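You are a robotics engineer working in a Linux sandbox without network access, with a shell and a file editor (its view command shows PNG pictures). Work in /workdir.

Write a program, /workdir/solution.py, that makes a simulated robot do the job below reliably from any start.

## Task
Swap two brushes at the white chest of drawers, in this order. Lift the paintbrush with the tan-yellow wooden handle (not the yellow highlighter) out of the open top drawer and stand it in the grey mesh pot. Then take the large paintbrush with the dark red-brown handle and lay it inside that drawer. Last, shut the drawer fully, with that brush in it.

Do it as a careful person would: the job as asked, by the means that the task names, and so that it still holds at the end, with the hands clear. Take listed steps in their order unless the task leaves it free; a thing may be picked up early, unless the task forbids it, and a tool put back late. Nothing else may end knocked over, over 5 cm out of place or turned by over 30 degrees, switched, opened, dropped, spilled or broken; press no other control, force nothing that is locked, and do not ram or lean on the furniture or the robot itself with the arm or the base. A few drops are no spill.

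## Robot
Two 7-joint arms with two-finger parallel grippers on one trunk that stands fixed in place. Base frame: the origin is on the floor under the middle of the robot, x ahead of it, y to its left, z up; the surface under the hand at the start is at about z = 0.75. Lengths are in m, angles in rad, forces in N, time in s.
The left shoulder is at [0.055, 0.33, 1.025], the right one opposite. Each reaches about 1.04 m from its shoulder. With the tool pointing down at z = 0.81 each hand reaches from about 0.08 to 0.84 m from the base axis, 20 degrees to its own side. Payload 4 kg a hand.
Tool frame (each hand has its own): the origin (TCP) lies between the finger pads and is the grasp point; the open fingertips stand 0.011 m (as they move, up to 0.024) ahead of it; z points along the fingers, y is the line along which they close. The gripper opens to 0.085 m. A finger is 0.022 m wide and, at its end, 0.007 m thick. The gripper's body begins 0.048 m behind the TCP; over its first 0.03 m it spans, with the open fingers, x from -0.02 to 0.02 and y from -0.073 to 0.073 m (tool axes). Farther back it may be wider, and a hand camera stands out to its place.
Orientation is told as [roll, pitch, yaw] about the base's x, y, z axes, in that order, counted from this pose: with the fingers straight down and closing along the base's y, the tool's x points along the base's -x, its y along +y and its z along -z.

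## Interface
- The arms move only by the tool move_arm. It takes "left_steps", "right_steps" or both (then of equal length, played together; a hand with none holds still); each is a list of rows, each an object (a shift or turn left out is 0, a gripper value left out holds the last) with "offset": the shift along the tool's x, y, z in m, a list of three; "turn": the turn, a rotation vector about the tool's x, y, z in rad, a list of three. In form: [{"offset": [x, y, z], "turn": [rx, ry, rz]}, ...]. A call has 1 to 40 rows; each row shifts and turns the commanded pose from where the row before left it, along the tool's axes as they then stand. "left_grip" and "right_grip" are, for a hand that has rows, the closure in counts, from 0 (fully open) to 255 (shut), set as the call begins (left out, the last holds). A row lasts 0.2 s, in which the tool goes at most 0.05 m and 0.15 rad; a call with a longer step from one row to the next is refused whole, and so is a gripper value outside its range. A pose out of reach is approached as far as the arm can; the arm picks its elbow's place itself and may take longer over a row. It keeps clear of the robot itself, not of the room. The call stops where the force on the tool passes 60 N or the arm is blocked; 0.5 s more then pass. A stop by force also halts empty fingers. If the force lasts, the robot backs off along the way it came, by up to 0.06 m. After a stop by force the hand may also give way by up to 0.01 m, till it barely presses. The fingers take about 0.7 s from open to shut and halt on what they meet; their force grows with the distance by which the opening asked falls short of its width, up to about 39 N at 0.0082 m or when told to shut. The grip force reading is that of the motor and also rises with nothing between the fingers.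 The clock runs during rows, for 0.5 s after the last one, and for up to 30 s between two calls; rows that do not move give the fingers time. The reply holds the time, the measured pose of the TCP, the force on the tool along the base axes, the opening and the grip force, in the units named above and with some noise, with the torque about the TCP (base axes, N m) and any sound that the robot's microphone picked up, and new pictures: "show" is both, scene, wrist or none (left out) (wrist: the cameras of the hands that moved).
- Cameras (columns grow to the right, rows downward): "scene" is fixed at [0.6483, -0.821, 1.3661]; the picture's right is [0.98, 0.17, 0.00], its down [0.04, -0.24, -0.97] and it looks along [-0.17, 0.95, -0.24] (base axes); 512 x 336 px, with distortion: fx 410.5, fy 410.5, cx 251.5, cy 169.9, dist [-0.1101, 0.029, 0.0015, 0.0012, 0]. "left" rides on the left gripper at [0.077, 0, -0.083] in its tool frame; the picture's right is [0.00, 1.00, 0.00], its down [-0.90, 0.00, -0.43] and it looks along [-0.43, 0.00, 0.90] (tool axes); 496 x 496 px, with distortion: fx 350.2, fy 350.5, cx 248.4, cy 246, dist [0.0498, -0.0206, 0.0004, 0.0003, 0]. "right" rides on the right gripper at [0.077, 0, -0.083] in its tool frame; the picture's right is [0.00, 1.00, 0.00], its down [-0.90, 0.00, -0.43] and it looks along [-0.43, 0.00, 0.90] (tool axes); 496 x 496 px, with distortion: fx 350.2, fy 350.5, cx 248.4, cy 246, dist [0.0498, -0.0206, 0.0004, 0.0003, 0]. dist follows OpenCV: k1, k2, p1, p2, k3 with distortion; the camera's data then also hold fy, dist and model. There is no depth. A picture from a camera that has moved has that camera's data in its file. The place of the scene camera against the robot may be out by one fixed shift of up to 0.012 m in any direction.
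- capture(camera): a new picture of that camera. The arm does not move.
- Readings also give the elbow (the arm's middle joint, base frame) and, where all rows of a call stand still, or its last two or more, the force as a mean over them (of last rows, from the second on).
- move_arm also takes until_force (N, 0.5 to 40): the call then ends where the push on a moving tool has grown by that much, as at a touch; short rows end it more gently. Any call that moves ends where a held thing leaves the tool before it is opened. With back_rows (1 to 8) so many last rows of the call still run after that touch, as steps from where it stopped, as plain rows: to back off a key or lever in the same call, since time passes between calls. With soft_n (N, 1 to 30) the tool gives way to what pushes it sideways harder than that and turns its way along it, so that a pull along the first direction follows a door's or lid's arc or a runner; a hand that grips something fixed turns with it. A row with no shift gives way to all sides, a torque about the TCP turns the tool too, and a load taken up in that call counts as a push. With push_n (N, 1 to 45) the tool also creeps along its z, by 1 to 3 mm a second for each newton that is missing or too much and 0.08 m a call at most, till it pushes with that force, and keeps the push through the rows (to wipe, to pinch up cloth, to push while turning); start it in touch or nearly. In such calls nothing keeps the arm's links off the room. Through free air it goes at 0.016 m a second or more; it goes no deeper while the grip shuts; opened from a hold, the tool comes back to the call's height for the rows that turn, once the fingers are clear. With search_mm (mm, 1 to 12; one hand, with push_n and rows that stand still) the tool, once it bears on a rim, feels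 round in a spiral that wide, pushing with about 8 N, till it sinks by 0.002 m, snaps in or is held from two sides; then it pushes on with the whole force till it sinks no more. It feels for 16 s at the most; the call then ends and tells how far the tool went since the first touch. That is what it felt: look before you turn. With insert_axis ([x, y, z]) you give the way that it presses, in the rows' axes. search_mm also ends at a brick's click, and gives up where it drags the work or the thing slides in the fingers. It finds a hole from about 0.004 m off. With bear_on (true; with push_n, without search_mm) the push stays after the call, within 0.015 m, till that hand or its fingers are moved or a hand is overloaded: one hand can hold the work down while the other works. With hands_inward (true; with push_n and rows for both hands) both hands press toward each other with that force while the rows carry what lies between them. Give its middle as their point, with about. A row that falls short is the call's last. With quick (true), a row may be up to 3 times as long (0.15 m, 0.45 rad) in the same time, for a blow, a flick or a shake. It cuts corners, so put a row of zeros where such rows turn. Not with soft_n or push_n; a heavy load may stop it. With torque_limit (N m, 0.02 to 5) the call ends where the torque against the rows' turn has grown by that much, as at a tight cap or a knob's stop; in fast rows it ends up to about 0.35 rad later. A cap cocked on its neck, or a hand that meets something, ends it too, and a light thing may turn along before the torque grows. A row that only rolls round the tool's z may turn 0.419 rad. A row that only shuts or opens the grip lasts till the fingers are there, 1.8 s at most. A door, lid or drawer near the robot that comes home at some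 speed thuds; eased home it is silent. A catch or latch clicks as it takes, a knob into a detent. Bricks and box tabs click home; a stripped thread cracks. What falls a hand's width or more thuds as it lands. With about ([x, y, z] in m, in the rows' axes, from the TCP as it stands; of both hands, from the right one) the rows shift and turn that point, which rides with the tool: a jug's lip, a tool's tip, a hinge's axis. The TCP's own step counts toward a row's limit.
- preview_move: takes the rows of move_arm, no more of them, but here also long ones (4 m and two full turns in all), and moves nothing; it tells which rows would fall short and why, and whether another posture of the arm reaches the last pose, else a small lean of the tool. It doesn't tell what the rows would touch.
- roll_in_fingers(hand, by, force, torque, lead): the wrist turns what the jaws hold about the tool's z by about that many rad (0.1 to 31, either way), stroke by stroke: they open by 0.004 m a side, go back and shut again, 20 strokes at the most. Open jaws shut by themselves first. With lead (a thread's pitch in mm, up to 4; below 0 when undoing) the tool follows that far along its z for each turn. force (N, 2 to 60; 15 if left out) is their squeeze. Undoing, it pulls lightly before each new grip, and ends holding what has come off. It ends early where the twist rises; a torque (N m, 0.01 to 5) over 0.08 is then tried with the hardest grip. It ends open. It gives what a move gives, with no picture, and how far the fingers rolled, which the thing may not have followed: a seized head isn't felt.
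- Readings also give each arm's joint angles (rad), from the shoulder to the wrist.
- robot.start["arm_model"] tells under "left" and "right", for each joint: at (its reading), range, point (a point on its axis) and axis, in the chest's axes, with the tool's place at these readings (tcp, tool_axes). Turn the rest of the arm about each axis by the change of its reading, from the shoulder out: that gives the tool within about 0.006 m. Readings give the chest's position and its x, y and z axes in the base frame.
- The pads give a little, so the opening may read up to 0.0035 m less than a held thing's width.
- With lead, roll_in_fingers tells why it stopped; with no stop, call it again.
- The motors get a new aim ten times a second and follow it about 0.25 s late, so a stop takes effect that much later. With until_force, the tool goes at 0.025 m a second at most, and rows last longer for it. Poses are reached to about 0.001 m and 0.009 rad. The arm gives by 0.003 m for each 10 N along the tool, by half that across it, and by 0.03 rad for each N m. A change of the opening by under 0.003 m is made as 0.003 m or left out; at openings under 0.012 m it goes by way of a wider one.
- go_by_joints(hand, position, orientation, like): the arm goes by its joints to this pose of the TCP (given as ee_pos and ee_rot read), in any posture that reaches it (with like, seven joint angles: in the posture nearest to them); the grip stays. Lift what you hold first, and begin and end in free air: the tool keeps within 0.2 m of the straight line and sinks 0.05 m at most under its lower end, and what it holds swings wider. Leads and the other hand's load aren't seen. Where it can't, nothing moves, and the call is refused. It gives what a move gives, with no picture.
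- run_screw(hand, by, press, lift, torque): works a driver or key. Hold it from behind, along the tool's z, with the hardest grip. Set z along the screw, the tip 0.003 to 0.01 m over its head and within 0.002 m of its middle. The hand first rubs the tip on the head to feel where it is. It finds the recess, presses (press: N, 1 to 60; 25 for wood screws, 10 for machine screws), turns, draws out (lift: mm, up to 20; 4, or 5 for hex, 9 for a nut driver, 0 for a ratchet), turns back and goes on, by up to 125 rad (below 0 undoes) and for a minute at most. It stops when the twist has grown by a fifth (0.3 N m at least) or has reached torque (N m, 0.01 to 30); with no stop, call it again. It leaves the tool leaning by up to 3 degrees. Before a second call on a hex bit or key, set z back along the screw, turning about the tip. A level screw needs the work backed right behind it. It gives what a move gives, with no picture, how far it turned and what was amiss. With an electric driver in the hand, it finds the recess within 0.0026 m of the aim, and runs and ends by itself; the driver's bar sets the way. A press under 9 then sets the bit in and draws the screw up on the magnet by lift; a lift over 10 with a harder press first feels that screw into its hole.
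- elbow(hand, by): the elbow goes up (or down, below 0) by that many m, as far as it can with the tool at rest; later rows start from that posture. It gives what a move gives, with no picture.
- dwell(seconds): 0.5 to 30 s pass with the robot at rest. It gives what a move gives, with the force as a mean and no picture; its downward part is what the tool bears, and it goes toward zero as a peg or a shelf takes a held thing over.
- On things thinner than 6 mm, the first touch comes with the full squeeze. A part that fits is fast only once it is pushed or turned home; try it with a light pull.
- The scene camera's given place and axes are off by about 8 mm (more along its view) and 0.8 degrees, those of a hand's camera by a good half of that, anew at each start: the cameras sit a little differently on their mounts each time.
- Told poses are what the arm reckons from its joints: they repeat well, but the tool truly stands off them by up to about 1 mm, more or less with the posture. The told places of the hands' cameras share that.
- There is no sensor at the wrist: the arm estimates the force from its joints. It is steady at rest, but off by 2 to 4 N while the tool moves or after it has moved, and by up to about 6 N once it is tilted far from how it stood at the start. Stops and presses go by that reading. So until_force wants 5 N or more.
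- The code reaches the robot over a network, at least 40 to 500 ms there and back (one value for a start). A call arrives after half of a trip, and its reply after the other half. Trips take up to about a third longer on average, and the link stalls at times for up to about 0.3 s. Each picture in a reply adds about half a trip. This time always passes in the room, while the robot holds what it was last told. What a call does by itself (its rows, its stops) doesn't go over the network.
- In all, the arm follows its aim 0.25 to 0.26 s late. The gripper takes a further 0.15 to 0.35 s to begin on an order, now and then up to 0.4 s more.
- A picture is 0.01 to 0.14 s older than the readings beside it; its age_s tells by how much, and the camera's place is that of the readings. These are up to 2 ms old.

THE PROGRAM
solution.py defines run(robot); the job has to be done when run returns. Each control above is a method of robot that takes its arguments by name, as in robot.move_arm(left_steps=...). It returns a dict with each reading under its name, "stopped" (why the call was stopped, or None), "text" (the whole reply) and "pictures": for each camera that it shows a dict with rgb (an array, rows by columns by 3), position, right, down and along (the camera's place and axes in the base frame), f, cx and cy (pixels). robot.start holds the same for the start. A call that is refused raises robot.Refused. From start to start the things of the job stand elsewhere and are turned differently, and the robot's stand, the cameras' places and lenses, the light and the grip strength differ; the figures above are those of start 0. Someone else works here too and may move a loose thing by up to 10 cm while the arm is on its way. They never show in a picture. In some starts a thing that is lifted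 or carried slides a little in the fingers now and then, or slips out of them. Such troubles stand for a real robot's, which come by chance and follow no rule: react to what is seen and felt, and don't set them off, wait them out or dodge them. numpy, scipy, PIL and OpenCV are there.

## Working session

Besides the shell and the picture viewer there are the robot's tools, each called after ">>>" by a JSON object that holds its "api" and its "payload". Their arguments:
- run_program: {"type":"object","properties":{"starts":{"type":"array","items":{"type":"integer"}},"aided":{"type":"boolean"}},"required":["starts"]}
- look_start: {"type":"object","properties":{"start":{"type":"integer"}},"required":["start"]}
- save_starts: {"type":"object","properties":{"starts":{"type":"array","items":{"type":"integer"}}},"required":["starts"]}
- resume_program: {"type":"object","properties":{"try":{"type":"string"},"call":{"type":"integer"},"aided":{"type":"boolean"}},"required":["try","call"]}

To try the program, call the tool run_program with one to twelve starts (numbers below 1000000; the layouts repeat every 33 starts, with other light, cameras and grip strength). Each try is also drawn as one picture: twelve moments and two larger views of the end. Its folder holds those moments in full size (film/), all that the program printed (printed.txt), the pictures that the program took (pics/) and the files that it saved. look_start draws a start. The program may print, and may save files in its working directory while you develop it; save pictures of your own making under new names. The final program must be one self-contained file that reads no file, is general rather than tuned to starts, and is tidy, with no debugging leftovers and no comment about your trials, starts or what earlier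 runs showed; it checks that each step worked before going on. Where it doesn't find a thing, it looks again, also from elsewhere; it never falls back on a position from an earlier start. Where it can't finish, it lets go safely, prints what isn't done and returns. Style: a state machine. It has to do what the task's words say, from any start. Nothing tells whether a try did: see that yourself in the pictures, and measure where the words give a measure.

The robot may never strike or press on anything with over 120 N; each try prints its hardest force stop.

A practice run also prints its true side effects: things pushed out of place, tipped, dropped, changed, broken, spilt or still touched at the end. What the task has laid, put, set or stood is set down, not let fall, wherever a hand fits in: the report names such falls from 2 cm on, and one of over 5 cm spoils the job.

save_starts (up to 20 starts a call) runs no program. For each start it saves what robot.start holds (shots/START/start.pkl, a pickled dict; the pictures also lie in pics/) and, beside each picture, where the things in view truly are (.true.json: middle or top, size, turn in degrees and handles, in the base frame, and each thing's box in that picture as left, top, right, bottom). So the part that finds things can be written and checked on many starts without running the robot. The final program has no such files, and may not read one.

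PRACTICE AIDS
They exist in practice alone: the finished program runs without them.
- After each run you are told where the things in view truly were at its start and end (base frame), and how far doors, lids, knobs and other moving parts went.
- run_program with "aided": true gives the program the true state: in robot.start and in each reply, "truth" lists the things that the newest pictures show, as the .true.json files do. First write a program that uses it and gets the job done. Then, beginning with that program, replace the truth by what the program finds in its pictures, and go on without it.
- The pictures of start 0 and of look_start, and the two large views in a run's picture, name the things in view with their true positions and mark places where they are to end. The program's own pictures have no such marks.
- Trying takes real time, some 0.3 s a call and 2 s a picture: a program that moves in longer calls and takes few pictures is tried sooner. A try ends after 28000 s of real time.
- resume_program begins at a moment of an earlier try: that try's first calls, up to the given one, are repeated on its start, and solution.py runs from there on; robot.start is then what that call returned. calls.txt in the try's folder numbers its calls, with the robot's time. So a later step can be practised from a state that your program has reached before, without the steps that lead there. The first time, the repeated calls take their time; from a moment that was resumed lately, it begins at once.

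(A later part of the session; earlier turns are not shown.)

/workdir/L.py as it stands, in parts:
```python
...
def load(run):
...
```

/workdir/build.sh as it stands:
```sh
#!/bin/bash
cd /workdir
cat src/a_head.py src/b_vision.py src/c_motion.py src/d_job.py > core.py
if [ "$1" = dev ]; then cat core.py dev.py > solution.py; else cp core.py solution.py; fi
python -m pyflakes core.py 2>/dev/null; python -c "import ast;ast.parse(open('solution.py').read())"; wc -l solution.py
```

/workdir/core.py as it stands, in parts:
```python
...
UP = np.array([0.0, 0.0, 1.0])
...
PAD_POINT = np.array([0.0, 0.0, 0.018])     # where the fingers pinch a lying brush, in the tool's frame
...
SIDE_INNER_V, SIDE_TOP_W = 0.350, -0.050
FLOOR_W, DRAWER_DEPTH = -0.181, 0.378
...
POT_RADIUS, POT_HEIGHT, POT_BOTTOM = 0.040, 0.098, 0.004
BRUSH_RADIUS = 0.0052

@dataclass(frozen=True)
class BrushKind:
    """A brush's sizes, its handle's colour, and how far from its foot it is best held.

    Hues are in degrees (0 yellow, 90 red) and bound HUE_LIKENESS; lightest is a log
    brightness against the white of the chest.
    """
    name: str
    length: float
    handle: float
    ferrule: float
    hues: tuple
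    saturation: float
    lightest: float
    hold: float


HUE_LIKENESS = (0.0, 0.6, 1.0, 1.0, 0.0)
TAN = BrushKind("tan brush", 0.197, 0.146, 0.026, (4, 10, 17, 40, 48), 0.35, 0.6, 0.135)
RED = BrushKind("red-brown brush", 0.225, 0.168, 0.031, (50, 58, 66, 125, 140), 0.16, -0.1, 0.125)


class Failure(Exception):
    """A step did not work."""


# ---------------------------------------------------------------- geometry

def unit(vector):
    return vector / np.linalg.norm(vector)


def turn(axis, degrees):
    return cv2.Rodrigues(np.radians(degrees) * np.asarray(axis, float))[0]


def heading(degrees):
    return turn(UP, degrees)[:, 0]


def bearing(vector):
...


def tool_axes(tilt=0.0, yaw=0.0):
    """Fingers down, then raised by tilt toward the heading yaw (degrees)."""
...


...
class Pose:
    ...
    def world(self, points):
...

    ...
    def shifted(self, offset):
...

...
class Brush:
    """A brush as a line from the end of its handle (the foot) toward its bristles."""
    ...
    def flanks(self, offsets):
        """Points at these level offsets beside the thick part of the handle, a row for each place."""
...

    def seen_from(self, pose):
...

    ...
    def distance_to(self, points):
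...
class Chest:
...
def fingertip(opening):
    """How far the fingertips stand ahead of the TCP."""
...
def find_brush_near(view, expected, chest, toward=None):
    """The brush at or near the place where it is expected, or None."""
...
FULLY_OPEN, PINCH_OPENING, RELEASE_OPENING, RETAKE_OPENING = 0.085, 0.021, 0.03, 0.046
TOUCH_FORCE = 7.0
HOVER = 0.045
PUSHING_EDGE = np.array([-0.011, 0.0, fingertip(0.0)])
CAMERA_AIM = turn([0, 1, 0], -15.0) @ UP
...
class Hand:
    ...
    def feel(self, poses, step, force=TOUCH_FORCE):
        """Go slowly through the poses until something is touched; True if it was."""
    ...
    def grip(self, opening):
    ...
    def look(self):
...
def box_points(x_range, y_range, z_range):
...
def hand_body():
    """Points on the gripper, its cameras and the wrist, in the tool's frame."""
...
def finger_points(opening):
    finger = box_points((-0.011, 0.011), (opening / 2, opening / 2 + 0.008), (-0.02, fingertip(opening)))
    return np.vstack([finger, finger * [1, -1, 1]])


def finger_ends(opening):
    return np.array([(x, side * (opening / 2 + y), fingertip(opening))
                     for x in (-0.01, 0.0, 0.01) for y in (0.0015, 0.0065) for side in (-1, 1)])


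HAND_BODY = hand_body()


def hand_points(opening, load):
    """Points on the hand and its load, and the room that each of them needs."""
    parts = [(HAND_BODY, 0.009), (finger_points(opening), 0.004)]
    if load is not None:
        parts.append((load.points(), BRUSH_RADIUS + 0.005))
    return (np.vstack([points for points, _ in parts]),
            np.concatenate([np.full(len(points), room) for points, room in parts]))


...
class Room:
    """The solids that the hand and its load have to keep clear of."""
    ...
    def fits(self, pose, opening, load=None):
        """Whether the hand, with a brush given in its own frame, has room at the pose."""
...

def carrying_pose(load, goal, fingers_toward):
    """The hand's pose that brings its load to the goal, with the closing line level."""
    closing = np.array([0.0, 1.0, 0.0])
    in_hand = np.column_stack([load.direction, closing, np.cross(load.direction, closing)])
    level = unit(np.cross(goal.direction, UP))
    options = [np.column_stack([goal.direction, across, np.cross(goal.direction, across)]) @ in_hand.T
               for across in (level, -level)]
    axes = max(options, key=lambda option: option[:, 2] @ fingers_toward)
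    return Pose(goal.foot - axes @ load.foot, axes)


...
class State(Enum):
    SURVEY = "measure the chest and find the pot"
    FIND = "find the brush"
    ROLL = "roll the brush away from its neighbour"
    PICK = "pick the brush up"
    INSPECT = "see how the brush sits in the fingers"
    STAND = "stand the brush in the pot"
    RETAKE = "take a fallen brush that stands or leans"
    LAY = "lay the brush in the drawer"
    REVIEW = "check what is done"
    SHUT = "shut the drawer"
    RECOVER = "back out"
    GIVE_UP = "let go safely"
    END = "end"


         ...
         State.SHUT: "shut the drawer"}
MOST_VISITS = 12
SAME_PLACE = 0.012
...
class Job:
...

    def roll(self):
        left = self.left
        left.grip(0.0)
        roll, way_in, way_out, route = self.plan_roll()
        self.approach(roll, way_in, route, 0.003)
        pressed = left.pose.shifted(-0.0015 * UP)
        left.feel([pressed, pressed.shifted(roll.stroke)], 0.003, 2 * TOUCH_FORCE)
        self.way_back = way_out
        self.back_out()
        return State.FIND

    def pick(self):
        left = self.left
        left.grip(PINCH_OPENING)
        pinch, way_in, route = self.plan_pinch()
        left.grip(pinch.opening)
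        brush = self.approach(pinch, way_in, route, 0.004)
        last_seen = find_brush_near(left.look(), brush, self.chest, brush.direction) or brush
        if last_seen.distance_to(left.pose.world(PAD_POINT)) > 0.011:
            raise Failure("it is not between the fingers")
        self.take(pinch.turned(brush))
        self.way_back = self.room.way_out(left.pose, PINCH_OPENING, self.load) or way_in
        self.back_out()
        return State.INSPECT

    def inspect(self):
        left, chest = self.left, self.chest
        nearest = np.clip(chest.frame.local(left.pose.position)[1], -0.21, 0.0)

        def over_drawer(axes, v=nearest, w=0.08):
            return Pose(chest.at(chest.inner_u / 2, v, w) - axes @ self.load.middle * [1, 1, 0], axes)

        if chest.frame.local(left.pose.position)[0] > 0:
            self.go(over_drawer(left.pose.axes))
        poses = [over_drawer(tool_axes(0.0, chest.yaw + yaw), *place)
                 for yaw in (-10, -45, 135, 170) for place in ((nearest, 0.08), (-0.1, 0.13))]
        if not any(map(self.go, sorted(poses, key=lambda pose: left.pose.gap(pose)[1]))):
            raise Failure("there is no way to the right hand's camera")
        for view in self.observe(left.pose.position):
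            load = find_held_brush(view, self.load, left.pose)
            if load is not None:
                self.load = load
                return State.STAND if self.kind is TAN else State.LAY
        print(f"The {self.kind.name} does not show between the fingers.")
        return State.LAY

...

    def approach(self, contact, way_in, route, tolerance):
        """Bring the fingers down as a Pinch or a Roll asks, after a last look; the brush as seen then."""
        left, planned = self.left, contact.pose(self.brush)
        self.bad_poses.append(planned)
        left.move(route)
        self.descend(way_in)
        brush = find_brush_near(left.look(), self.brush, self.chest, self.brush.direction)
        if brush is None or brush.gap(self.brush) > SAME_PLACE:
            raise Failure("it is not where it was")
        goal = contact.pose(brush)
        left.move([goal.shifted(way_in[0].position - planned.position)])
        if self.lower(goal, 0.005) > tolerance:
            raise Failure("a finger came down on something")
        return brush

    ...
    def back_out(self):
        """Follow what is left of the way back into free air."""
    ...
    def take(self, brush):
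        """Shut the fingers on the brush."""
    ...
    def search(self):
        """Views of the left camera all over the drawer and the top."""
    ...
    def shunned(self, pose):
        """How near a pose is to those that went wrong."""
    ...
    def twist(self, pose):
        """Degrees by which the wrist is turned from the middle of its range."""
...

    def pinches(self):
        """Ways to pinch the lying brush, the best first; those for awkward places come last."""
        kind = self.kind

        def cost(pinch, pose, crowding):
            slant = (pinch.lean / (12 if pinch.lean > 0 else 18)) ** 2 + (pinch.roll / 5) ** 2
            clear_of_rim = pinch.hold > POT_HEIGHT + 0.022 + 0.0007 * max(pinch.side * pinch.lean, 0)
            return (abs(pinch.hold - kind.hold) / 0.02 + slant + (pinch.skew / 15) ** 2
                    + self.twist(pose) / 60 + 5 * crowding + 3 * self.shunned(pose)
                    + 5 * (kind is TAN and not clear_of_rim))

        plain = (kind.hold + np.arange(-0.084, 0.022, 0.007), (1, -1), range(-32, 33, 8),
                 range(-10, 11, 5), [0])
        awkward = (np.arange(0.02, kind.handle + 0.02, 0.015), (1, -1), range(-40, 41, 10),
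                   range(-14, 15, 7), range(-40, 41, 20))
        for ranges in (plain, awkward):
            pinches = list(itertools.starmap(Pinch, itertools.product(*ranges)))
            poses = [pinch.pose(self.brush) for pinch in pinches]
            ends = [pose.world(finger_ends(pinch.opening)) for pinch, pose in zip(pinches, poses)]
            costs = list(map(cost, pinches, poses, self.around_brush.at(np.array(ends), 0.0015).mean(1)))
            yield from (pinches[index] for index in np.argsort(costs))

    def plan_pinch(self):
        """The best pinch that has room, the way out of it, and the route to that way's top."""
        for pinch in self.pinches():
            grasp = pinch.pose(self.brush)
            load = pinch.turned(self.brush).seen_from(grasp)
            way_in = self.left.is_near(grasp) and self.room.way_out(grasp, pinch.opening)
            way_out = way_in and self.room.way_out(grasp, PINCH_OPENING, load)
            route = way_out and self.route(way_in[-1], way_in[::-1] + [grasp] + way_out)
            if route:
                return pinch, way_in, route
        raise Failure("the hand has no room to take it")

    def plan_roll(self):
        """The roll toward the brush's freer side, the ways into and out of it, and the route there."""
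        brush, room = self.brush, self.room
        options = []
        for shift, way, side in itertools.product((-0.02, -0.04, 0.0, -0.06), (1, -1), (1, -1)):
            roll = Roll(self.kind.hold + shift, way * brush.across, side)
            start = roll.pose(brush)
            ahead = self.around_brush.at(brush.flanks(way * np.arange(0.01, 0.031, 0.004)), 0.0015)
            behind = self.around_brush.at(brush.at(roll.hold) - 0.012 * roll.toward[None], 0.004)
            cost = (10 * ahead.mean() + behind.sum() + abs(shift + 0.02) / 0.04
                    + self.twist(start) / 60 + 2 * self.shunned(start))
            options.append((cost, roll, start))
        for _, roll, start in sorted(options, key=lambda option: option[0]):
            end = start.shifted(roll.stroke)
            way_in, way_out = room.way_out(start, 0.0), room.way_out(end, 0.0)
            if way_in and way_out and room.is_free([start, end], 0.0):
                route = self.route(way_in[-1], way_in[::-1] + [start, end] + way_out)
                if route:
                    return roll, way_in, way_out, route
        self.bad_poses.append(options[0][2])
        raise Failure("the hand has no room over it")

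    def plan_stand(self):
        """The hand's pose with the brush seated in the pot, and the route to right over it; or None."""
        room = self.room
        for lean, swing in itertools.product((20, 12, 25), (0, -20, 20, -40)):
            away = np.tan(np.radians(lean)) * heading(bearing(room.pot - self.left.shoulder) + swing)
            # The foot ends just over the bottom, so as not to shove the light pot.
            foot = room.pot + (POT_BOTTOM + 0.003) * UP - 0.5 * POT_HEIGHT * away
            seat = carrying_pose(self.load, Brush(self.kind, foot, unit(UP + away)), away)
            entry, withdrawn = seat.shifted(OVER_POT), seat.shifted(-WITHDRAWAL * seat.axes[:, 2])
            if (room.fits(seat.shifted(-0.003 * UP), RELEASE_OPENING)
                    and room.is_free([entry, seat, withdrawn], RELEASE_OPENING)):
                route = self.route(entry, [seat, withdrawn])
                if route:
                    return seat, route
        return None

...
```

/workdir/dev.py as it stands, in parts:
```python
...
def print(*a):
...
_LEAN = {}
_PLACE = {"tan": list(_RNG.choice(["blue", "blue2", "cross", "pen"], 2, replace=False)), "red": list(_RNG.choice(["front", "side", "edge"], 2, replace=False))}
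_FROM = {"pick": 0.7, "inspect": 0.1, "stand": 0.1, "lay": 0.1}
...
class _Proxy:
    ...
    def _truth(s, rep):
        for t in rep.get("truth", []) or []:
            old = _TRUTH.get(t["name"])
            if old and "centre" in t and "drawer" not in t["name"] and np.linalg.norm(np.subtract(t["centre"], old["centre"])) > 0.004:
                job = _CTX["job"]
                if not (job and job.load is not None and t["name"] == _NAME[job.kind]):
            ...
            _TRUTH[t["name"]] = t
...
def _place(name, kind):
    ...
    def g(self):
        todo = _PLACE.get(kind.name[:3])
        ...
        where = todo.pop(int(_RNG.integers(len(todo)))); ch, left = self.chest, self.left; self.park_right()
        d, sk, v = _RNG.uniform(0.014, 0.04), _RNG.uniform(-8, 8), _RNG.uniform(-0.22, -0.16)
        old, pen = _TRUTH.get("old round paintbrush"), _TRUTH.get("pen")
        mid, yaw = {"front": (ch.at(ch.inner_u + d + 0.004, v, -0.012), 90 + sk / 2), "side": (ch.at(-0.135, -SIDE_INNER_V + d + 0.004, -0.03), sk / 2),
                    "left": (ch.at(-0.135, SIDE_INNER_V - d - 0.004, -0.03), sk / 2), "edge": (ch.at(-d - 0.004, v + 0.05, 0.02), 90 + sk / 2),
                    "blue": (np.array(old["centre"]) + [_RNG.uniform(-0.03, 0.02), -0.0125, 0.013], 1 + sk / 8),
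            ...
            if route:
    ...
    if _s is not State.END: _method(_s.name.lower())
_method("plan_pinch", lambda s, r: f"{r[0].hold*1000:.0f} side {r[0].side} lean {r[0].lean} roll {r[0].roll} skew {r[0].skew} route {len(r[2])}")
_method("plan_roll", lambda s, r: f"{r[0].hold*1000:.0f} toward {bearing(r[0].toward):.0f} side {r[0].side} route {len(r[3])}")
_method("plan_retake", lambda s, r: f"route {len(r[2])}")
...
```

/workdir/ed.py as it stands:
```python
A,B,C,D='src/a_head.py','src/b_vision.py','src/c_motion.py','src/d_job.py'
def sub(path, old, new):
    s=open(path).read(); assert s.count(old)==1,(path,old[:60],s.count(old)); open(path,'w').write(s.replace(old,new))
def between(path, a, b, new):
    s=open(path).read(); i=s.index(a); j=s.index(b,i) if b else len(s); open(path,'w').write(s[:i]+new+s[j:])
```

>>> {"api": "run_program", "payload": {"starts": [100,106,109,108], "aided": true}}

```text
start 100: the program ran to its end; ended at 692 s after 385 calls; force stops 0; side effects: none; picture: runs/020_start100/film.png
truly, at the start (base frame, m): mop paintbrush middle [0.51, 0.184, 0.775], turned -2.0 degrees; brush pot middle [0.765, 0.1, 0.999], turned -90.0 degrees; large round paintbrush middle [0.675, -0.002, 0.955], turned -90.0 degrees; top supply chest drawer inside top [0.539, 0.2, 0.769], turned -90.0 degrees; top supply chest drawer middle [0.478, 0.2, 0.81], slid to 0.3 (shut 0.0, open 0.343)
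truly, at the end (base frame, m): mop paintbrush middle [0.787, 0.092, 1.038], turned -16.0 degrees; brush pot middle [0.766, 0.099, 0.999], turned -90.0 degrees; top supply chest drawer middle [0.778, 0.2, 0.81], slid to -0.0 (shut 0.0, open 0.343); spare rose paint pan middle [0.71, 0.22, 0.955], turned -72.0 degrees; spare sap green paint pan middle [0.71, 0.26, 0.955], turned -82.0 degrees; spare lemon yellow paint pan middle [0.71, 0.3, 0.955], turned -92.0 degrees
truly, parts that move: top supply chest drawer slides from 0 (shut) to 343 (open) mm: 300 at the start, -0 to 300.2 on the way, -0 at the end
The job is done.
surv find pick insp stan <blue2> find roll find pick reco find pick insp stan <blue> find roll find pick insp stan revi find pick insp lay <side> find pick reco find pick insp lay <front> find pick reco find pick insp lay find revi shut | t=692 previews 91 pics 70

start 106: the program ran to its end; ended at 665 s after 389 calls; force stops 0; side effects: spare pan burnt sienna was pushed out of place; spare pan viridian was pushed out of place; spare pan scarlet was pushed out of place; picture: runs/020_start106/film.png
truly, at the start (base frame, m): mop paintbrush middle [0.46, 0.234, 0.775], turned -2.0 degrees; brush pot middle [0.715, 0.15, 0.999], turned -90.0 degrees; large round paintbrush middle [0.625, 0.048, 0.955], turned -90.0 degrees; top supply chest drawer inside top [0.489, 0.25, 0.769], turned -90.0 degrees; top supply chest drawer middle [0.428, 0.25, 0.81], slid to 0.3 (shut 0.0, open 0.343); spare sap green paint pan middle [0.66, 0.31, 0.955], turned -82.0 degrees; spare lemon yellow paint pan middle [0.66, 0.35, 0.955], turned -92.0 degrees; spare rose paint pan middle [0.66, 0.27, 0.955], turned -72.0 degrees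; spare cerulean paint pan middle [0.66, 0.39, 0.955], turned -102.0 degrees
truly, at the end (base frame, m): mop paintbrush middle [0.737, 0.145, 1.037], turned -16.0 degrees; brush pot middle [0.716, 0.15, 0.999], turned -90.0 degrees; top supply chest drawer middle [0.728, 0.25, 0.81], slid to -0.0 (shut 0.0, open 0.343); spare rose paint pan middle [0.66, 0.27, 0.955], turned -72.0 degrees; spare sap green paint pan middle [0.66, 0.31, 0.955], turned -82.0 degrees; spare lemon yellow paint pan middle [0.66, 0.35, 0.955], turned -92.0 degrees
truly, parts that move: top supply chest drawer slides from 0 (shut) to 343 (open) mm: 300 at the start, -0 to 300 on the way, -0 at the end
The red-brown brush has slipped out of the fingers.
The job is done.
surv find pick insp stan <pen> find roll find roll find roll find pick insp stan <blue> find roll find pick insp stan revi find pick insp lay <front> find pick insp lay <side> find pick reco find pick reco find pick insp lay find revi shut | t=665 previews 80 pics 74

start 109: the program ran to its end; ended at 694 s after 429 calls; force stops 0; side effects: brush was dropped, not set down; large round paintbrush was let fall 14 cm into its place; picture: runs/020_start109/film.png
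truly, at the start (base frame, m): mop paintbrush middle [0.51, 0.234, 0.775], turned -2.0 degrees; brush pot middle [0.765, 0.15, 0.999], turned -90.0 degrees; large round paintbrush middle [0.675, 0.049, 0.955], turned -90.0 degrees; top supply chest drawer inside top [0.539, 0.25, 0.769], turned -90.0 degrees; top supply chest drawer middle [0.478, 0.25, 0.81], slid to 0.3 (shut 0.0, open 0.343)
truly, at the end (base frame, m): mop paintbrush middle [0.787, 0.145, 1.037], turned -17.0 degrees; brush pot middle [0.766, 0.15, 0.999], turned -90.0 degrees; top supply chest drawer middle [0.778, 0.25, 0.81], slid to -0.0 (shut 0.0, open 0.343); spare rose paint pan middle [0.71, 0.27, 0.955], turned -72.0 degrees; spare sap green paint pan middle [0.71, 0.31, 0.955], turned -82.0 degrees; spare lemon yellow paint pan middle [0.71, 0.35, 0.955], turned -92.0 degrees
truly, parts that move: top supply chest drawer slides from 0 (shut) to 343 (open) mm: 300 at the start, -0 to 300 on the way, -0 at the end
The tan brush has slipped out of the fingers.
The red-brown brush stays where it fell, inside the drawer.
The job is done.
surv find pick insp stan <blue2> find roll find pick reco find pick reco find pick insp stan <cross> find pick insp stan revi find pick insp lay <edge> find pick insp lay <side> find pick reco find pick reco find pick reco find pick reco find pick reco find pick reco find pick reco find pick reco find pick reco find revi shut | t=694 previews 119 pics 83

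start 108: the program ran to its end; ended at 763 s after 512 calls; force stops 0; side effects: brush was dropped, not set down; large round paintbrush was let fall 14 cm into its place; picture: runs/020_start108/film.png
truly, at the start (base frame, m): mop paintbrush middle [0.51, 0.284, 0.775], turned -2.0 degrees; brush pot middle [0.765, 0.2, 0.999], turned -90.0 degrees; large round paintbrush middle [0.675, 0.098, 0.955], turned -90.0 degrees; top supply chest drawer inside top [0.539, 0.3, 0.769], turned -90.0 degrees; top supply chest drawer middle [0.478, 0.3, 0.81], slid to 0.3 (shut 0.0, open 0.343)
truly, at the end (base frame, m): mop paintbrush middle [0.788, 0.198, 1.038], turned -12.0 degrees; brush pot middle [0.765, 0.2, 0.999], turned -90.0 degrees; top supply chest drawer middle [0.778, 0.3, 0.81], slid to 0.0 (shut 0.0, open 0.343); spare rose paint pan middle [0.71, 0.32, 0.955], turned -72.0 degrees; spare sap green paint pan middle [0.71, 0.36, 0.955], turned -82.0 degrees
truly, parts that move: top supply chest drawer slides from 0 (shut) to 343 (open) mm: 300 at the start, -0 to 300.4 on the way, 0 at the end
The red-brown brush stays where it fell, inside the drawer.
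The job is done.
surv find pick insp stan <cross> find pick insp stan <blue> find pick insp stan revi find pick reco find pick insp lay <front> find pick reco find pick reco find roll reco find pick reco find pick reco find roll reco find pick reco find pick reco find roll reco find revi shut | t=763 previews 216 pics 79
```

```bash
cd /workdir && f(){ grep -a 'FORCED PLACE\|^!! Could\|plan_pinch\|plan_roll\|triang\|MOVED\|lower' runs/$1/trace.txt | sed 's/  */ /g; s/cpu.*//; s/ERR.*true/true/; s/!! Could not [^:]*: /!! /; s/route.*//; s/ paintbrush//; s/ paint pan//; s/MOVED spare/MOVED/' | cut -c1-100; }; f 020_start106 | sed -n 5,34p; echo ------; f 020_start106 | sed -n '/PLACE front/,$p' | grep -av "MOVED [^l]" | head -30
```

```text
 FORCED PLACE pen d 18
 MOVED mop [0.437, 0.232, 1.011] -> [0.442, 0.293, 0.775] 4.0 1
 triangulate mid [439.6 293.4 773.6] dir 4.1/1.2 true 4.0/1
 plan_roll 115 toward -86 side -1 
 lower short -0.5 
 MOVED mop [0.442, 0.293, 0.775] -> [0.442, 0.279, 0.775] 2.0 144
 triangulate mid [440.5 278.9 774.2] dir 2.3/1.0 true 2.0/144
 plan_roll 115 toward -88 side -1 
 lower short -0.6 
 MOVED mop [0.442, 0.279, 0.775] -> [0.442, 0.265, 0.775] 0.0 72
 MOVED old round [0.46, 0.26, 0.773] -> [0.461, 0.254, 0.773] 0.0 1
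 triangulate mid [440.4 265. 775.9] dir 0.1/1.2 true 0.0/72
 plan_roll 115 toward 90 side 1 
 lower short -0.5 
 MOVED mop [0.442, 0.265, 0.775] -> [0.442, 0.283, 0.775] 2.0 108
 triangulate mid [440.5 283.1 774.2] dir 1.5/1.2 true 2.0/108
 plan_pinch 135 side 1 lean 0 roll 0 skew 0 
 lower short 0.2 
 FORCED PLACE blue d 23
 MOVED mop [0.437, 0.249, 1.011] -> [0.457, 0.243, 0.775] 1.0 108
 triangulate mid [455.3 243. 774.2] dir 0.5/0.9 true 1.0/108
 plan_roll 115 toward -89 side -1 
 lower short -0.5 
 MOVED mop [0.457, 0.243, 0.775] -> [0.457, 0.225, 0.775] -1.0 72
 triangulate mid [454.6 225.5 774.4] dir -1.2/1.2 true -1.0/72
 plan_pinch 135 side 1 lean 0 roll 0 skew 0 
 lower short 0.1 
 lower short -0.8 
 MOVED mop [0.733, 0.147, 1.05] -> [0.737, 0.145, 1.037] -16.0 80
 triangulate mid [626.4 49.2 954.7] dir -89.9/0.5 true -90.0/1
------
 FORCED PLACE front d 34
 MOVED large round [0.437, 0.038, 1.011] -> [0.35, 0.07, 0.774] -89.0 1
 triangulate mid [352.2 70.1 772.9] dir -88.8/0.6 true -89.0/1
 plan_pinch 125 side -1 lean -40 roll -7 skew -20 
 lower short -1.6 
 FORCED PLACE side d 33
 MOVED large round [0.436, 0.104, 1.012] -> [0.439, -0.062, 0.774] -3.0 1
 triangulate mid [440.8 -61.8 774.5] dir -3.3/0.8 true -3.0/1
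 plan_pinch 95 side 1 lean -30 roll 7 skew 40 
 lower short 0.0 
!! stopped in row 3 (left hand): the held thing left the tool; the commanded pose is now the measure
 MOVED large round [0.439, -0.062, 0.774] -> [0.44, -0.056, 0.774] 18.0 72
 triangulate mid [444.2 -54.9 775.4] dir 17.2/0.0 true 18.0/72
 plan_pinch 140 side 1 lean -20 roll 7 skew 20 
 lower short 0.4 
!! the fingers shut to 0.000 m, which is not one brush's width.
 triangulate mid [445.5 -56.9 774.2] dir 15.3/0.4 true 16.0/108
 plan_pinch 95 side 1 lean -30 roll 7 skew 20 
 lower short -0.2 
 lower short 1.7 
 MOVED large round [0.436, 0.038, 1.01] -> [0.434, 0.09, 0.774] -49.0 108
 triangulate mid [435.8 89.6 775. ] dir -49.0/0.7 true -49.0/108
```

```bash
cd /workdir && f(){ grep -a 'FORCED PLACE\|^!! Could\|plan_pinch\|plan_roll\|triang\|lower' runs/$1/trace.txt | sed 's/  */ /g; s/cpu.*//; s/ERR.*true/true/; s/!! Could not [^:]*: /!! /; s/route.*//; s/ paintbrush//; s/plan_pinch/P/; s/triangulate mid/T/' | cut -c1-75; }; f 020_start109 | sed -n '/PLACE edge/,$p' | head -24; echo ------; f 020_start108 | sed -n '/PLACE front/,$p' | head -22; echo -----; f 020_start100 | sed -n '/PLACE side/,$p' | head -20
```

```text
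 FORCED PLACE edge d 34
 T [562.1 85.5 773.9] dir -86.8/0.7 true -87.0/144
 P 125 side 1 lean 0 roll 0 skew 0 
 lower short 0.3 
 FORCED PLACE side d 17
 T [487. -86.2 773.7] dir 1.0/-0.1 true 1.0/144
!! the hand has no room to take it.
 T [485.5 -86.3 773.2] dir 1.4/1.3 true 1.0/144
!! the hand has no room to take it.
 T [485.6 -86.3 773.4] dir 1.6/1.7 true 1.0/144
!! the hand has no room to take it.
 T [485.2 -85.7 775.5] dir 1.4/1.4 true 1.0/144
!! the hand has no room to take it.
 T [486.5 -86.3 773.2] dir 1.2/0.6 true 1.0/144
!! the hand has no room to take it.
 T [484.3 -85.7 775.2] dir 1.4/1.2 true 1.0/144
!! the hand has no room to take it.
 T [485.5 -86.3 773.4] dir 1.3/1.5 true 1.0/144
!! the hand has no room to take it.
 T [487.7 -86.5 772.1] dir 1.2/0.2 true 1.0/144
!! the hand has no room to take it.
 T [485.3 -86. 774.1] dir 1.5/1.5 true 1.0/144
!! the hand has no room to take it.
 T [485.2 -86.1 774.2] dir 1.5/1.5 true 1.0/144
------
 FORCED PLACE front d 16
 T [370.8 113.7 773.6] dir -91.2/-0.3 true -91.0/36
 P 170 side -1 lean -40 roll -14 skew -40 
 lower short 16.8 
!! a finger came down on something.
 T [371.2 113.9 775.1] dir -90.9/0.5 true -91.0/36
 P 185 side -1 lean -40 roll -14 skew -40 
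!! it is not where it was.
 T [371.5 114. 776.8] dir -91.1/0.5 true -91.0/36
!! the hand has no room over it.
 T [371.1 114.5 775.3] dir -91.0/0.7 true -91.0/36
 P 170 side -1 lean -40 roll -14 skew -40 
 lower short 6.7 
!! a finger came down on something.
 T [370.9 114.3 774.9] dir -90.7/1.2 true -91.0/36
 P 185 side -1 lean -40 roll -14 skew -40 
!! it is not where it was.
 T [371.2 114.2 775.9] dir -90.9/0.4 true -91.0/36
!! the hand has no room over it.
 T [370.9 114.3 776.1] dir -90.9/1.2 true -91.0/36
 P 170 side 1 lean 40 roll 14 skew -40 
 lower short 24.5 
-----
 FORCED PLACE side d 19
 T [ 503.9 -117.5 775.3] dir -3.5/0.4 true -4.0/72
 P 140 side -1 lean -30 roll -7 skew -40 
 lower short 1.0 
!! the fingers shut to 0.000 m, which is not one brush's width.
 T [ 502.2 -108.4 775.3] dir -17.0/0.9 true -17.0/72
 P 69 side -1 lean -16 roll -10 skew 0 
 lower short -0.7 
 FORCED PLACE front d 34
 T [384.1 -70.8 773.3] dir -91.4/-2.0 true 89.0/72
 P 155 side -1 lean -40 roll 0 skew -40 
 lower short 3.2 
!! the fingers shut to 0.000 m, which is not one brush's width.
 T [433.6 -18.6 771. ] dir 64.9/0.0 true 65.0/108
 P 125 side 1 lean 0 roll 0 skew 0 
 lower short 0.2 
 lower short -4.3 
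 T [514.9 15.8 773.3] dir 90.0/1.1 true 90.0/108
```

```bash
cd /workdir && grep -a 'FORCED PLACE\|MOVED spare\|^== ' runs/020_start106/trace.txt | sed 's/  */ /g; s/ paint pan//' | sed -n '/PLACE front/,/PLACE side/p' | cut -c1-110; echo; grep -a "MOVED.*large\|MOVED mop" runs/01[3468]_*/trace.txt runs/012_*/trace.txt | awk '{print}' | python -c "
import sys,re,json,glob,pickle,numpy as np
rows=[];c={}
for l in sys.stdin:
    run=l.split('/')[1]; m=re.search(r'MOVED (\w+).*-> (\[[^]]*\]) (\S+) (\S+)',l); p=np.array(json.loads(m[2]))
    if p[2]>0.8: continue
    if run not in c:
        st,log=pickle.load(open(f'runs/{run}/log.pkl','rb')); c[run]=[e['chest'] for e in log if e['chest']][-1]
    u,v,w=(p-c[run][0])@c[run][1]
    if m[1]=='large': rows.append('%s u%.0f v%.0f y%s'%(run[2]+'_'+run[9:],u*1000,v*1000,m[3]))
print(len(rows)); print('; '.join(rows))
"; grep -ac "red-brown brush has slipped" runs/01[2368]_*/trace.txt | grep -v ":0" | tr '\n' ' ' | sed 's/runs.//g; s/.trace.txt//g'
```

```text
 FORCED PLACE front d 34
== find red-brown brush t=378
 MOVED spare scarlet [0.359, 0.16, 0.774] -> [0.367, 0.16, 0.774] -105.0 0
== pick red-brown brush t=388
== inspect red-brown brush t=423
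 MOVED spare viridian [0.425, 0.16, 0.774] -> [0.512, 0.155, 0.774] 90.0 0
 MOVED spare scarlet [0.367, 0.16, 0.774] -> [0.57, 0.068, 0.774] -132.0 0
 MOVED spare ultramarine [0.359, 0.19, 0.774] -> [0.365, 0.201, 0.774] -53.0 0
 MOVED spare burnt sienna [0.392, 0.16, 0.774] -> [0.612, 0.049, 0.774] -145.0 0
== lay red-brown brush t=430
 FORCED PLACE side d 33

38
3_19 u-135 v-218 y135.0; 3_33 u-133 v-219 y136.0; 3_34 u-135 v-217 y135.0; 3_35 u-134 v-219 y135.0; 3_36 u-134 v-218 y135.0; 3_37 u-134 v-224 y135.0; 3_38 u-136 v-219 y134.0; 3_39 u-136 v-220 y135.0; 3_40 u-137 v-217 y135.0; 3_41 u-134 v-220 y135.0; 3_42 u-135 v-219 y135.0; 3_43 u-137 v-220 y135.0; 4_44 u-89 v-255 y40.0; 4_44 u-135 v-223 y45.0; 4_46 u-80 v-113 y-95.0; 4_46 u-155 v-197 y135.0; 4_46 u-106 v-118 y105.0; 4_47 u-135 v-259 y28.0; 4_47 u-82 v-255 y12.0; 4_47 u-124 v-182 y-5.0; 4_47 u-133 v-259 y-16.0; 4_48 u-119 v-267 y39.0; 4_48 u-145 v-159 y44.0; 4_48 u-133 v-221 y45.0; 4_49 u-136 v-218 y135.0; 4_50 u-80 v-66 y-110.0; 4_50 u-135 v-218 y134.0; 6_52 u-17 v-219 y172.0; 6_52 u-136 v-161 y59.0; 6_66 u-164 v-202 y-120.0; 6_67 u-165 v-245 y-133.0; 6_67 u-135 v-143 y-135.0; 6_68 u-44 v-176 y-84.0; 6_68 u-85 v-223 y176.0; 6_68 u-136 v-120 y-135.0; 6_69 u-142 v-139 y97.0; 6_69 u-103 v-143 y90.0; 6_70 u-130 v-196 y-45.0
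013_start33:1 013_start43:2 016_start52:1 016_start66:1 016_start67:1 016_start68:3 016_start69:1 016_start70:2 018_start107:1 018_start110:1 018_start111:1 grep: runs/012_*/trace.txt: No such file or directory
```

```bash
cd /workdir && python - <<'E'
from ed import *
between(C,'@dataclass(frozen=True)\nclass Pinch:','def carrying_pose(','''@dataclass(frozen=True)
class Pinch:
    """A way to pinch a lying brush.

    hold is the distance from its foot; side is 1 with the camera toward the foot, else -1;
    the wrist leans toward the camera's side and banks round the brush, both in degrees.
    """
    hold: float
    side: int
    lean: float
    bank: float

    def pose(self, brush):
        """The hand's pose, with the fingertips down to what the brush lies on."""
        along = -self.side * brush.direction
        closing = unit(np.cross(along, UP))
        upright = np.column_stack([along, closing, np.cross(along, closing)])
        axes = upright @ turn([1, 0, 0], self.bank) @ turn([0, 1, 0], -self.lean)
        lowest = (finger_points(PINCH_OPENING) @ axes[2]).min()
        return Pose(brush.at(self.hold) - (BRUSH_RADIUS + lowest) / axes[2, 2] * axes[:, 2], axes)


@dataclass(frozen=True)
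class Roll:
    """A way to roll a lying brush sideways by a distance, under the end face of the shut fingers.

    hold is the distance from its foot; side is 1 with the camera trailing, else -1;
    the wrist leans ahead by lean degrees, away from what lies behind the brush.
    """
    hold: float
    toward: np.ndarray
    distance: float
    side: int
    lean: float

    @property
    def face(self):
        """The direction along the fingers' end face, from its trailing to its leading edge."""
        return turn(np.cross(UP, self.toward), self.lean) @ self.toward

    @property
    def stroke(self):
        return self.distance * (self.toward + self.face)

    def pose(self, brush):
        """The hand's pose at the start; the stroke ends before the leading edge meets the floor."""
        axes = tool_axes(-self.side * self.lean, bearing(self.side * self.toward))
        over_floor = BRUSH_RADIUS * (1 - axes[2, 2]) - 0.001
        last_touch = max(-0.009, FINGER_HALF_WIDTH - over_floor / max(-self.face[2], 0.01))
        middle = brush.at(self.hold) - min(last_touch + self.distance, 0.008) * self.face
        return Pose(middle - (BRUSH_RADIUS + fingertip(0.0)) * axes[:, 2], axes)


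''')
sub(C,'''PUSHING_EDGE = np.array([-0.011, 0.0, fingertip(0.0)])''','''FINGER_HALF_WIDTH = 0.011
PUSHING_EDGE = np.array([-FINGER_HALF_WIDTH, 0.0, fingertip(0.0)])''')
sub(C,'''    finger = box_points((-0.011, 0.011), (opening / 2, opening / 2 + 0.008), (-0.02, fingertip(opening)))
''','''    finger = box_points((-FINGER_HALF_WIDTH, FINGER_HALF_WIDTH), (opening / 2, opening / 2 + 0.008),
                        (-0.02, fingertip(opening)))
''')
between(C,'def finger_ends(opening):','def hand_points','''HAND_BODY = hand_body()
PINCHING_TIPS = np.array([(x, side * (PINCH_OPENING / 2 + y), fingertip(PINCH_OPENING))
                          for x in (-0.01, 0.0, 0.01) for y in (0.0015, 0.0065) for side in (-1, 1)])


''')
between(D,'    def roll(self):','    def inspect(self):','''    def roll(self):
        left = self.left
        left.grip(0.0)
        roll, way_in, way_out, route = self.plan_roll()
        self.approach(roll, way_in, route)
        pressed = left.pose.shifted(0.0015 * left.pose.axes[:, 2])
        left.feel([pressed, pressed.shifted(roll.stroke)], 0.003, 2 * TOUCH_FORCE)
        self.way_back = way_out
        self.back_out()
        return State.FIND

    def pick(self):
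        left = self.left
        left.grip(PINCH_OPENING)
        plan = self.plan_pinch()
        if plan is None:
            return State.ROLL
        pinch, way_in, route = plan
        brush = self.approach(pinch, way_in, route)
        last_seen = find_brush_near(left.look(), brush, self.chest, brush.direction) or brush
        if last_seen.distance_to(left.pose.world(PAD_POINT)) > 0.011:
            raise Failure("it is not between the fingers")
        self.take(brush)
        self.way_back = self.room.way_out(left.pose, PINCH_OPENING, self.load) or way_in
        self.back_out()
        return State.INSPECT

''')
sub(D,'def approach(self, contact, way_in, route, tolerance):','def approach(self, contact, way_in, route):')
sub(D,'> tolerance:','> 0.004:')
sub(D,'ROLL = "roll the brush away from its neighbour"','ROLL = "roll the brush out of a tight spot"')
sub(D,'MOST_VISITS = 12','MOST_VISITS = 16')
between(D,'    def pinches(self):','    def plan_stand(self):','''    def plan_pinch(self):
        """The best pinch that has room, the way into it, and the route to that way's top; or None."""
        kind = self.kind

        def cost(pinch, grasp, crowding):
            slant = (pinch.lean / (12 if pinch.lean > 0 else 18)) ** 2 + (pinch.bank / 5) ** 2
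            clear_of_rim = pinch.hold > POT_HEIGHT + 0.022 + 0.0007 * max(pinch.side * pinch.lean, 0)
            return (abs(pinch.hold - kind.hold) / 0.02 + slant + self.twist(grasp) / 60 + 5 * crowding
                    + 3 * self.shunned(grasp) + 5 * (kind is TAN and not clear_of_rim))

        holds = np.arange(kind.hold - 0.098, kind.handle + 0.02, 0.007)
        pinches = [Pinch(*choice) for choice in
                   itertools.product(holds, (1, -1), range(-40, 41, 8), range(-10, 11, 5))]
        grasps = [pinch.pose(self.brush) for pinch in pinches]
        tips = np.array([grasp.world(PINCHING_TIPS) for grasp in grasps])
        costs = list(map(cost, pinches, grasps, self.around_brush.at(tips, 0.0015).mean(1)))
        for index in np.argsort(costs):
            grasp = grasps[index]
            way_in = self.left.is_near(grasp) and self.room.way_out(grasp, PINCH_OPENING)
            way_out = way_in and self.room.way_out(grasp, PINCH_OPENING, self.brush.seen_from(grasp))
            route = way_out and self.route(way_in[-1], way_in[::-1] + [grasp] + way_out)
            if route:
                return pinches[index], way_in, route
        return None

    def plan_roll(self):
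        """The roll toward the brush's freer side, the ways into and out of it, and the route there."""
        brush, room = self.brush, self.room
        options = []
        for hold, way in itertools.product(np.arange(0.05, self.kind.handle, 0.02), (1, -1)):
            ahead = self.around_brush.at(brush.flanks(way * np.arange(0.01, 0.031, 0.004)), 0.0015)
            behind = self.around_brush.at(brush.at([hold]) - 0.012 * way * brush.across, 0.004)
            place_cost = 10 * ahead.mean() + behind.sum() + abs(hold - 0.11) / 0.04
            for distance, side, lean in itertools.product((0.016, 0.011, 0.007, 0.004), (1, -1),
                                                          (0, 12, 22, 30, 40)):
                roll = Roll(hold, way * brush.across, distance, side, lean)
                start = roll.pose(brush)
                options.append((place_cost + lean / 12 - distance / 0.003 + self.twist(start) / 60
                                + 2 * self.shunned(start), roll, start))
        for _, roll, start in sorted(options, key=lambda option: option[0]):
            end = start.shifted(roll.stroke)
            way_in = room.fits(start.shifted(0.004 * UP), 0.0) and room.way_out(start, 0.0)
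            way_out = way_in and room.way_out(end, 0.0)
            route = way_out and self.route(way_in[-1], way_in[::-1] + [start, end] + way_out)
            if route:
                return roll, way_in, way_out, route
        self.bad_poses.append(options[0][2])
        raise Failure("the hand has no room over it")

''')
sub('dev.py','roll {r[0].roll} skew {r[0].skew} route','bank {r[0].bank} route')
sub('dev.py','side {r[0].side} route {len(r[3])}','side {r[0].side} lean {r[0].lean} dist {r[0].distance*1000:.0f} route {len(r[3])}')
between('dev.py','_PLACE = {','\n_FROM','_PLACE = {"tan": [], "red": ["front", "side", "under"]}')
sub('dev.py','''"left": (ch.at(''','''"under": (ch.at(-0.012, v + 0.05, 0.02), 90 + sk / 2), "left": (ch.at(''')
sub('dev.py','_RNG.uniform(0.014, 0.04)','_RNG.uniform(0.010, 0.03)')
sub('dev.py','_RNG.uniform(-0.22, -0.16)','_RNG.uniform(-0.228, -0.222)')
E
./build.sh dev; cat > t9.py <<'E'
from core import *
import time
chest=Chest(Pose(np.array([0.62,0.25,0.95]),np.eye(3)),0.3)
class L:
    def is_near(s,p): return True
class Cl:
    def at(s,p,b): return np.zeros(p.shape[:-1])
j=Job.__new__(Job); j.room=Room(chest); j.left=L(); j.route=lambda g,t=():[g]; j.around_brush=Cl(); j.bad_poses=[]; j.kind=RED
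for where in ('front','side','edge'):
    out=[]
    for d in ((6,9,13,20,30,40,50,60) if where!='edge' else (-90,-70,-50,-30,-10,10,25)):
        D=d/1000
        mid,dv={'front':(chest.at(chest.inner_u+D,-.2,FLOOR_W+BRUSH_RADIUS),heading(90)),'side':(chest.at(-.135,-SIDE_INNER_V+D,FLOOR_W+BRUSH_RADIUS),heading(0)),'edge':(chest.at(-D,-.2,FLOOR_W+BRUSH_RADIUS),heading(90))}[where]
        j.brush=Brush(RED,mid-RED.length/2*dv,dv); t=time.time(); p=j.plan_pinch()
        if p: out.append(f'{d}: pinch b{p[0].bank} l{p[0].lean}')
        else:
            try: r=j.plan_roll()[0]; out.append(f'{d}: roll {r.distance*1000:.0f} l{r.lean} s{r.side} to{bearing(r.toward):.0f} {time.time()-t:.0f}s')
            except Failure: out.append(f'{d}: none {time.time()-t:.0f}s')
    print(where,' | '.join(out))
E
python t9.py
```

```text
1756 solution.py
front 6: none 4s | 9: roll 4 l30 s-1 to-0 4s | 13: roll 7 l30 s-1 to-0 4s | 20: roll 16 l40 s1 to-0 3s | 30: roll 16 l40 s1 to-0 3s | 40: roll 16 l22 s-1 to-0 3s | 50: roll 16 l30 s1 to-0 4s | 60: roll 16 l30 s1 to-0 4s
side 6: none 4s | 9: roll 4 l30 s-1 to90 4s | 13: roll 7 l30 s1 to90 4s | 20: roll 16 l30 s1 to90 4s | 30: roll 16 l30 s1 to90 4s | 40: roll 16 l22 s1 to90 4s | 50: roll 16 l22 s1 to90 4s | 60: roll 16 l22 s1 to90 4s
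edge -90: none 4s | -70: none 4s | -50: none 4s | -30: roll 16 l40 s-1 to180 4s | -10: roll 16 l40 s-1 to180 4s | 10: roll 16 l30 s-1 to180 4s | 25: roll 16 l22 s-1 to180 4s
```

```bash
cd /workdir && python - <<'E'
from ed import *
sub(D,'''itertools.product((0.016, 0.011, 0.007, 0.004), (1, -1),
                                                          (0, 12, 22, 30, 40)):''','''itertools.product((0.016, 0.011, 0.007, 0.004, 0.002), (1, -1),
                                                          (0, 12, 22, 30, 40)):''')
E
./build.sh dev
```

```text
1756 solution.py
```

>>> {"api": "run_program", "payload": {"starts": [100,106,109], "aided": true}}

```text
start 100: the program ran to its end; ended at 603 s after 333 calls; force stops 0; side effects: none; picture: runs/021_start100/film.png
truly, at the start (base frame, m): mop paintbrush middle [0.51, 0.184, 0.775], turned -2.0 degrees; brush pot middle [0.765, 0.1, 0.999], turned -90.0 degrees; large round paintbrush middle [0.675, -0.002, 0.955], turned -90.0 degrees; top supply chest drawer inside top [0.539, 0.2, 0.769], turned -90.0 degrees; top supply chest drawer middle [0.478, 0.2, 0.81], slid to 0.3 (shut 0.0, open 0.343)
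truly, at the end (base frame, m): mop paintbrush middle [0.786, 0.089, 1.037], turned -16.0 degrees; brush pot middle [0.765, 0.1, 0.999], turned -90.0 degrees; top supply chest drawer middle [0.778, 0.2, 0.81], slid to -0.0 (shut 0.0, open 0.343); spare rose paint pan middle [0.71, 0.22, 0.955], turned -72.0 degrees; spare sap green paint pan middle [0.71, 0.26, 0.955], turned -82.0 degrees; spare lemon yellow paint pan middle [0.71, 0.3, 0.955], turned -92.0 degrees
truly, parts that move: top supply chest drawer slides from 0 (shut) to 343 (open) mm: 300 at the start, -0 to 300 on the way, -0 at the end
The job is done.
surv find pick insp stan revi find pick insp lay <under> find roll find pick insp lay <side> find pick roll find pick roll find pick insp lay <front> find pick roll reco find pick roll find pick insp lay find revi shut | t=603 previews 74 pics 62

start 106: the program ran to its end; ended at 786 s after 432 calls; force stops 0; side effects: brush was dropped, not set down; large round paintbrush was let fall 15 cm into its place; picture: runs/021_start106/film.png
truly, at the start (base frame, m): mop paintbrush middle [0.46, 0.234, 0.775], turned -2.0 degrees; brush pot middle [0.715, 0.15, 0.999], turned -90.0 degrees; large round paintbrush middle [0.625, 0.048, 0.955], turned -90.0 degrees; top supply chest drawer inside top [0.489, 0.25, 0.769], turned -90.0 degrees; top supply chest drawer middle [0.428, 0.25, 0.81], slid to 0.3 (shut 0.0, open 0.343); spare sap green paint pan middle [0.66, 0.31, 0.955], turned -82.0 degrees; spare lemon yellow paint pan middle [0.66, 0.35, 0.955], turned -92.0 degrees; spare rose paint pan middle [0.66, 0.27, 0.955], turned -72.0 degrees; spare cerulean paint pan middle [0.66, 0.39, 0.955], turned -102.0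 degrees
truly, at the end (base frame, m): mop paintbrush middle [0.737, 0.143, 1.037], turned -19.0 degrees; brush pot middle [0.716, 0.15, 0.999], turned -90.0 degrees; top supply chest drawer middle [0.728, 0.25, 0.81], slid to 0.0 (shut 0.0, open 0.343); spare rose paint pan middle [0.66, 0.27, 0.955], turned -72.0 degrees; spare sap green paint pan middle [0.66, 0.31, 0.955], turned -82.0 degrees; spare lemon yellow paint pan middle [0.66, 0.35, 0.955], turned -92.0 degrees
truly, parts that move: top supply chest drawer slides from 0 (shut) to 343 (open) mm: 300 at the start, -0 to 300 on the way, 0 at the end
The red-brown brush stays where it fell, inside the drawer.
The job is done.
surv find pick insp stan revi find pick insp lay <front> find pick insp lay <under> find pick insp lay <side> find pick roll reco find pick roll reco find roll reco find pick roll reco find pick roll reco find roll reco find pick roll reco find pick roll reco find roll reco find pick roll reco find pick roll reco find roll reco find pick roll reco find revi shut | t=786 previews 116 pics 77

start 109: the program ran to its end; ended at 448 s after 266 calls; force stops 0; side effects: none; picture: runs/021_start109/film.png
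truly, at the start (base frame, m): mop paintbrush middle [0.51, 0.234, 0.775], turned -2.0 degrees; brush pot middle [0.765, 0.15, 0.999], turned -90.0 degrees; large round paintbrush middle [0.675, 0.049, 0.955], turned -90.0 degrees; top supply chest drawer inside top [0.539, 0.25, 0.769], turned -90.0 degrees; top supply chest drawer middle [0.478, 0.25, 0.81], slid to 0.3 (shut 0.0, open 0.343)
truly, at the end (base frame, m): mop paintbrush middle [0.787, 0.145, 1.038], turned -16.0 degrees; brush pot middle [0.765, 0.15, 0.999], turned -90.0 degrees; top supply chest drawer middle [0.778, 0.25, 0.81], slid to -0.0 (shut 0.0, open 0.343); spare rose paint pan middle [0.71, 0.27, 0.955], turned -72.0 degrees; spare sap green paint pan middle [0.71, 0.31, 0.955], turned -82.0 degrees; spare lemon yellow paint pan middle [0.71, 0.35, 0.955], turned -92.0 degrees
truly, parts that move: top supply chest drawer slides from 0 (shut) to 343 (open) mm: 300 at the start, -0 to 300 on the way, -0 at the end
The red-brown brush has slipped out of the fingers.
The red-brown brush has slipped out of the fingers.
The job is done.
surv find pick insp stan revi find pick insp lay <under> find pick insp lay <front> find pick reco find pick insp lay reco find pick roll find pick insp lay find revi shut | t=448 previews 57 pics 51
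```

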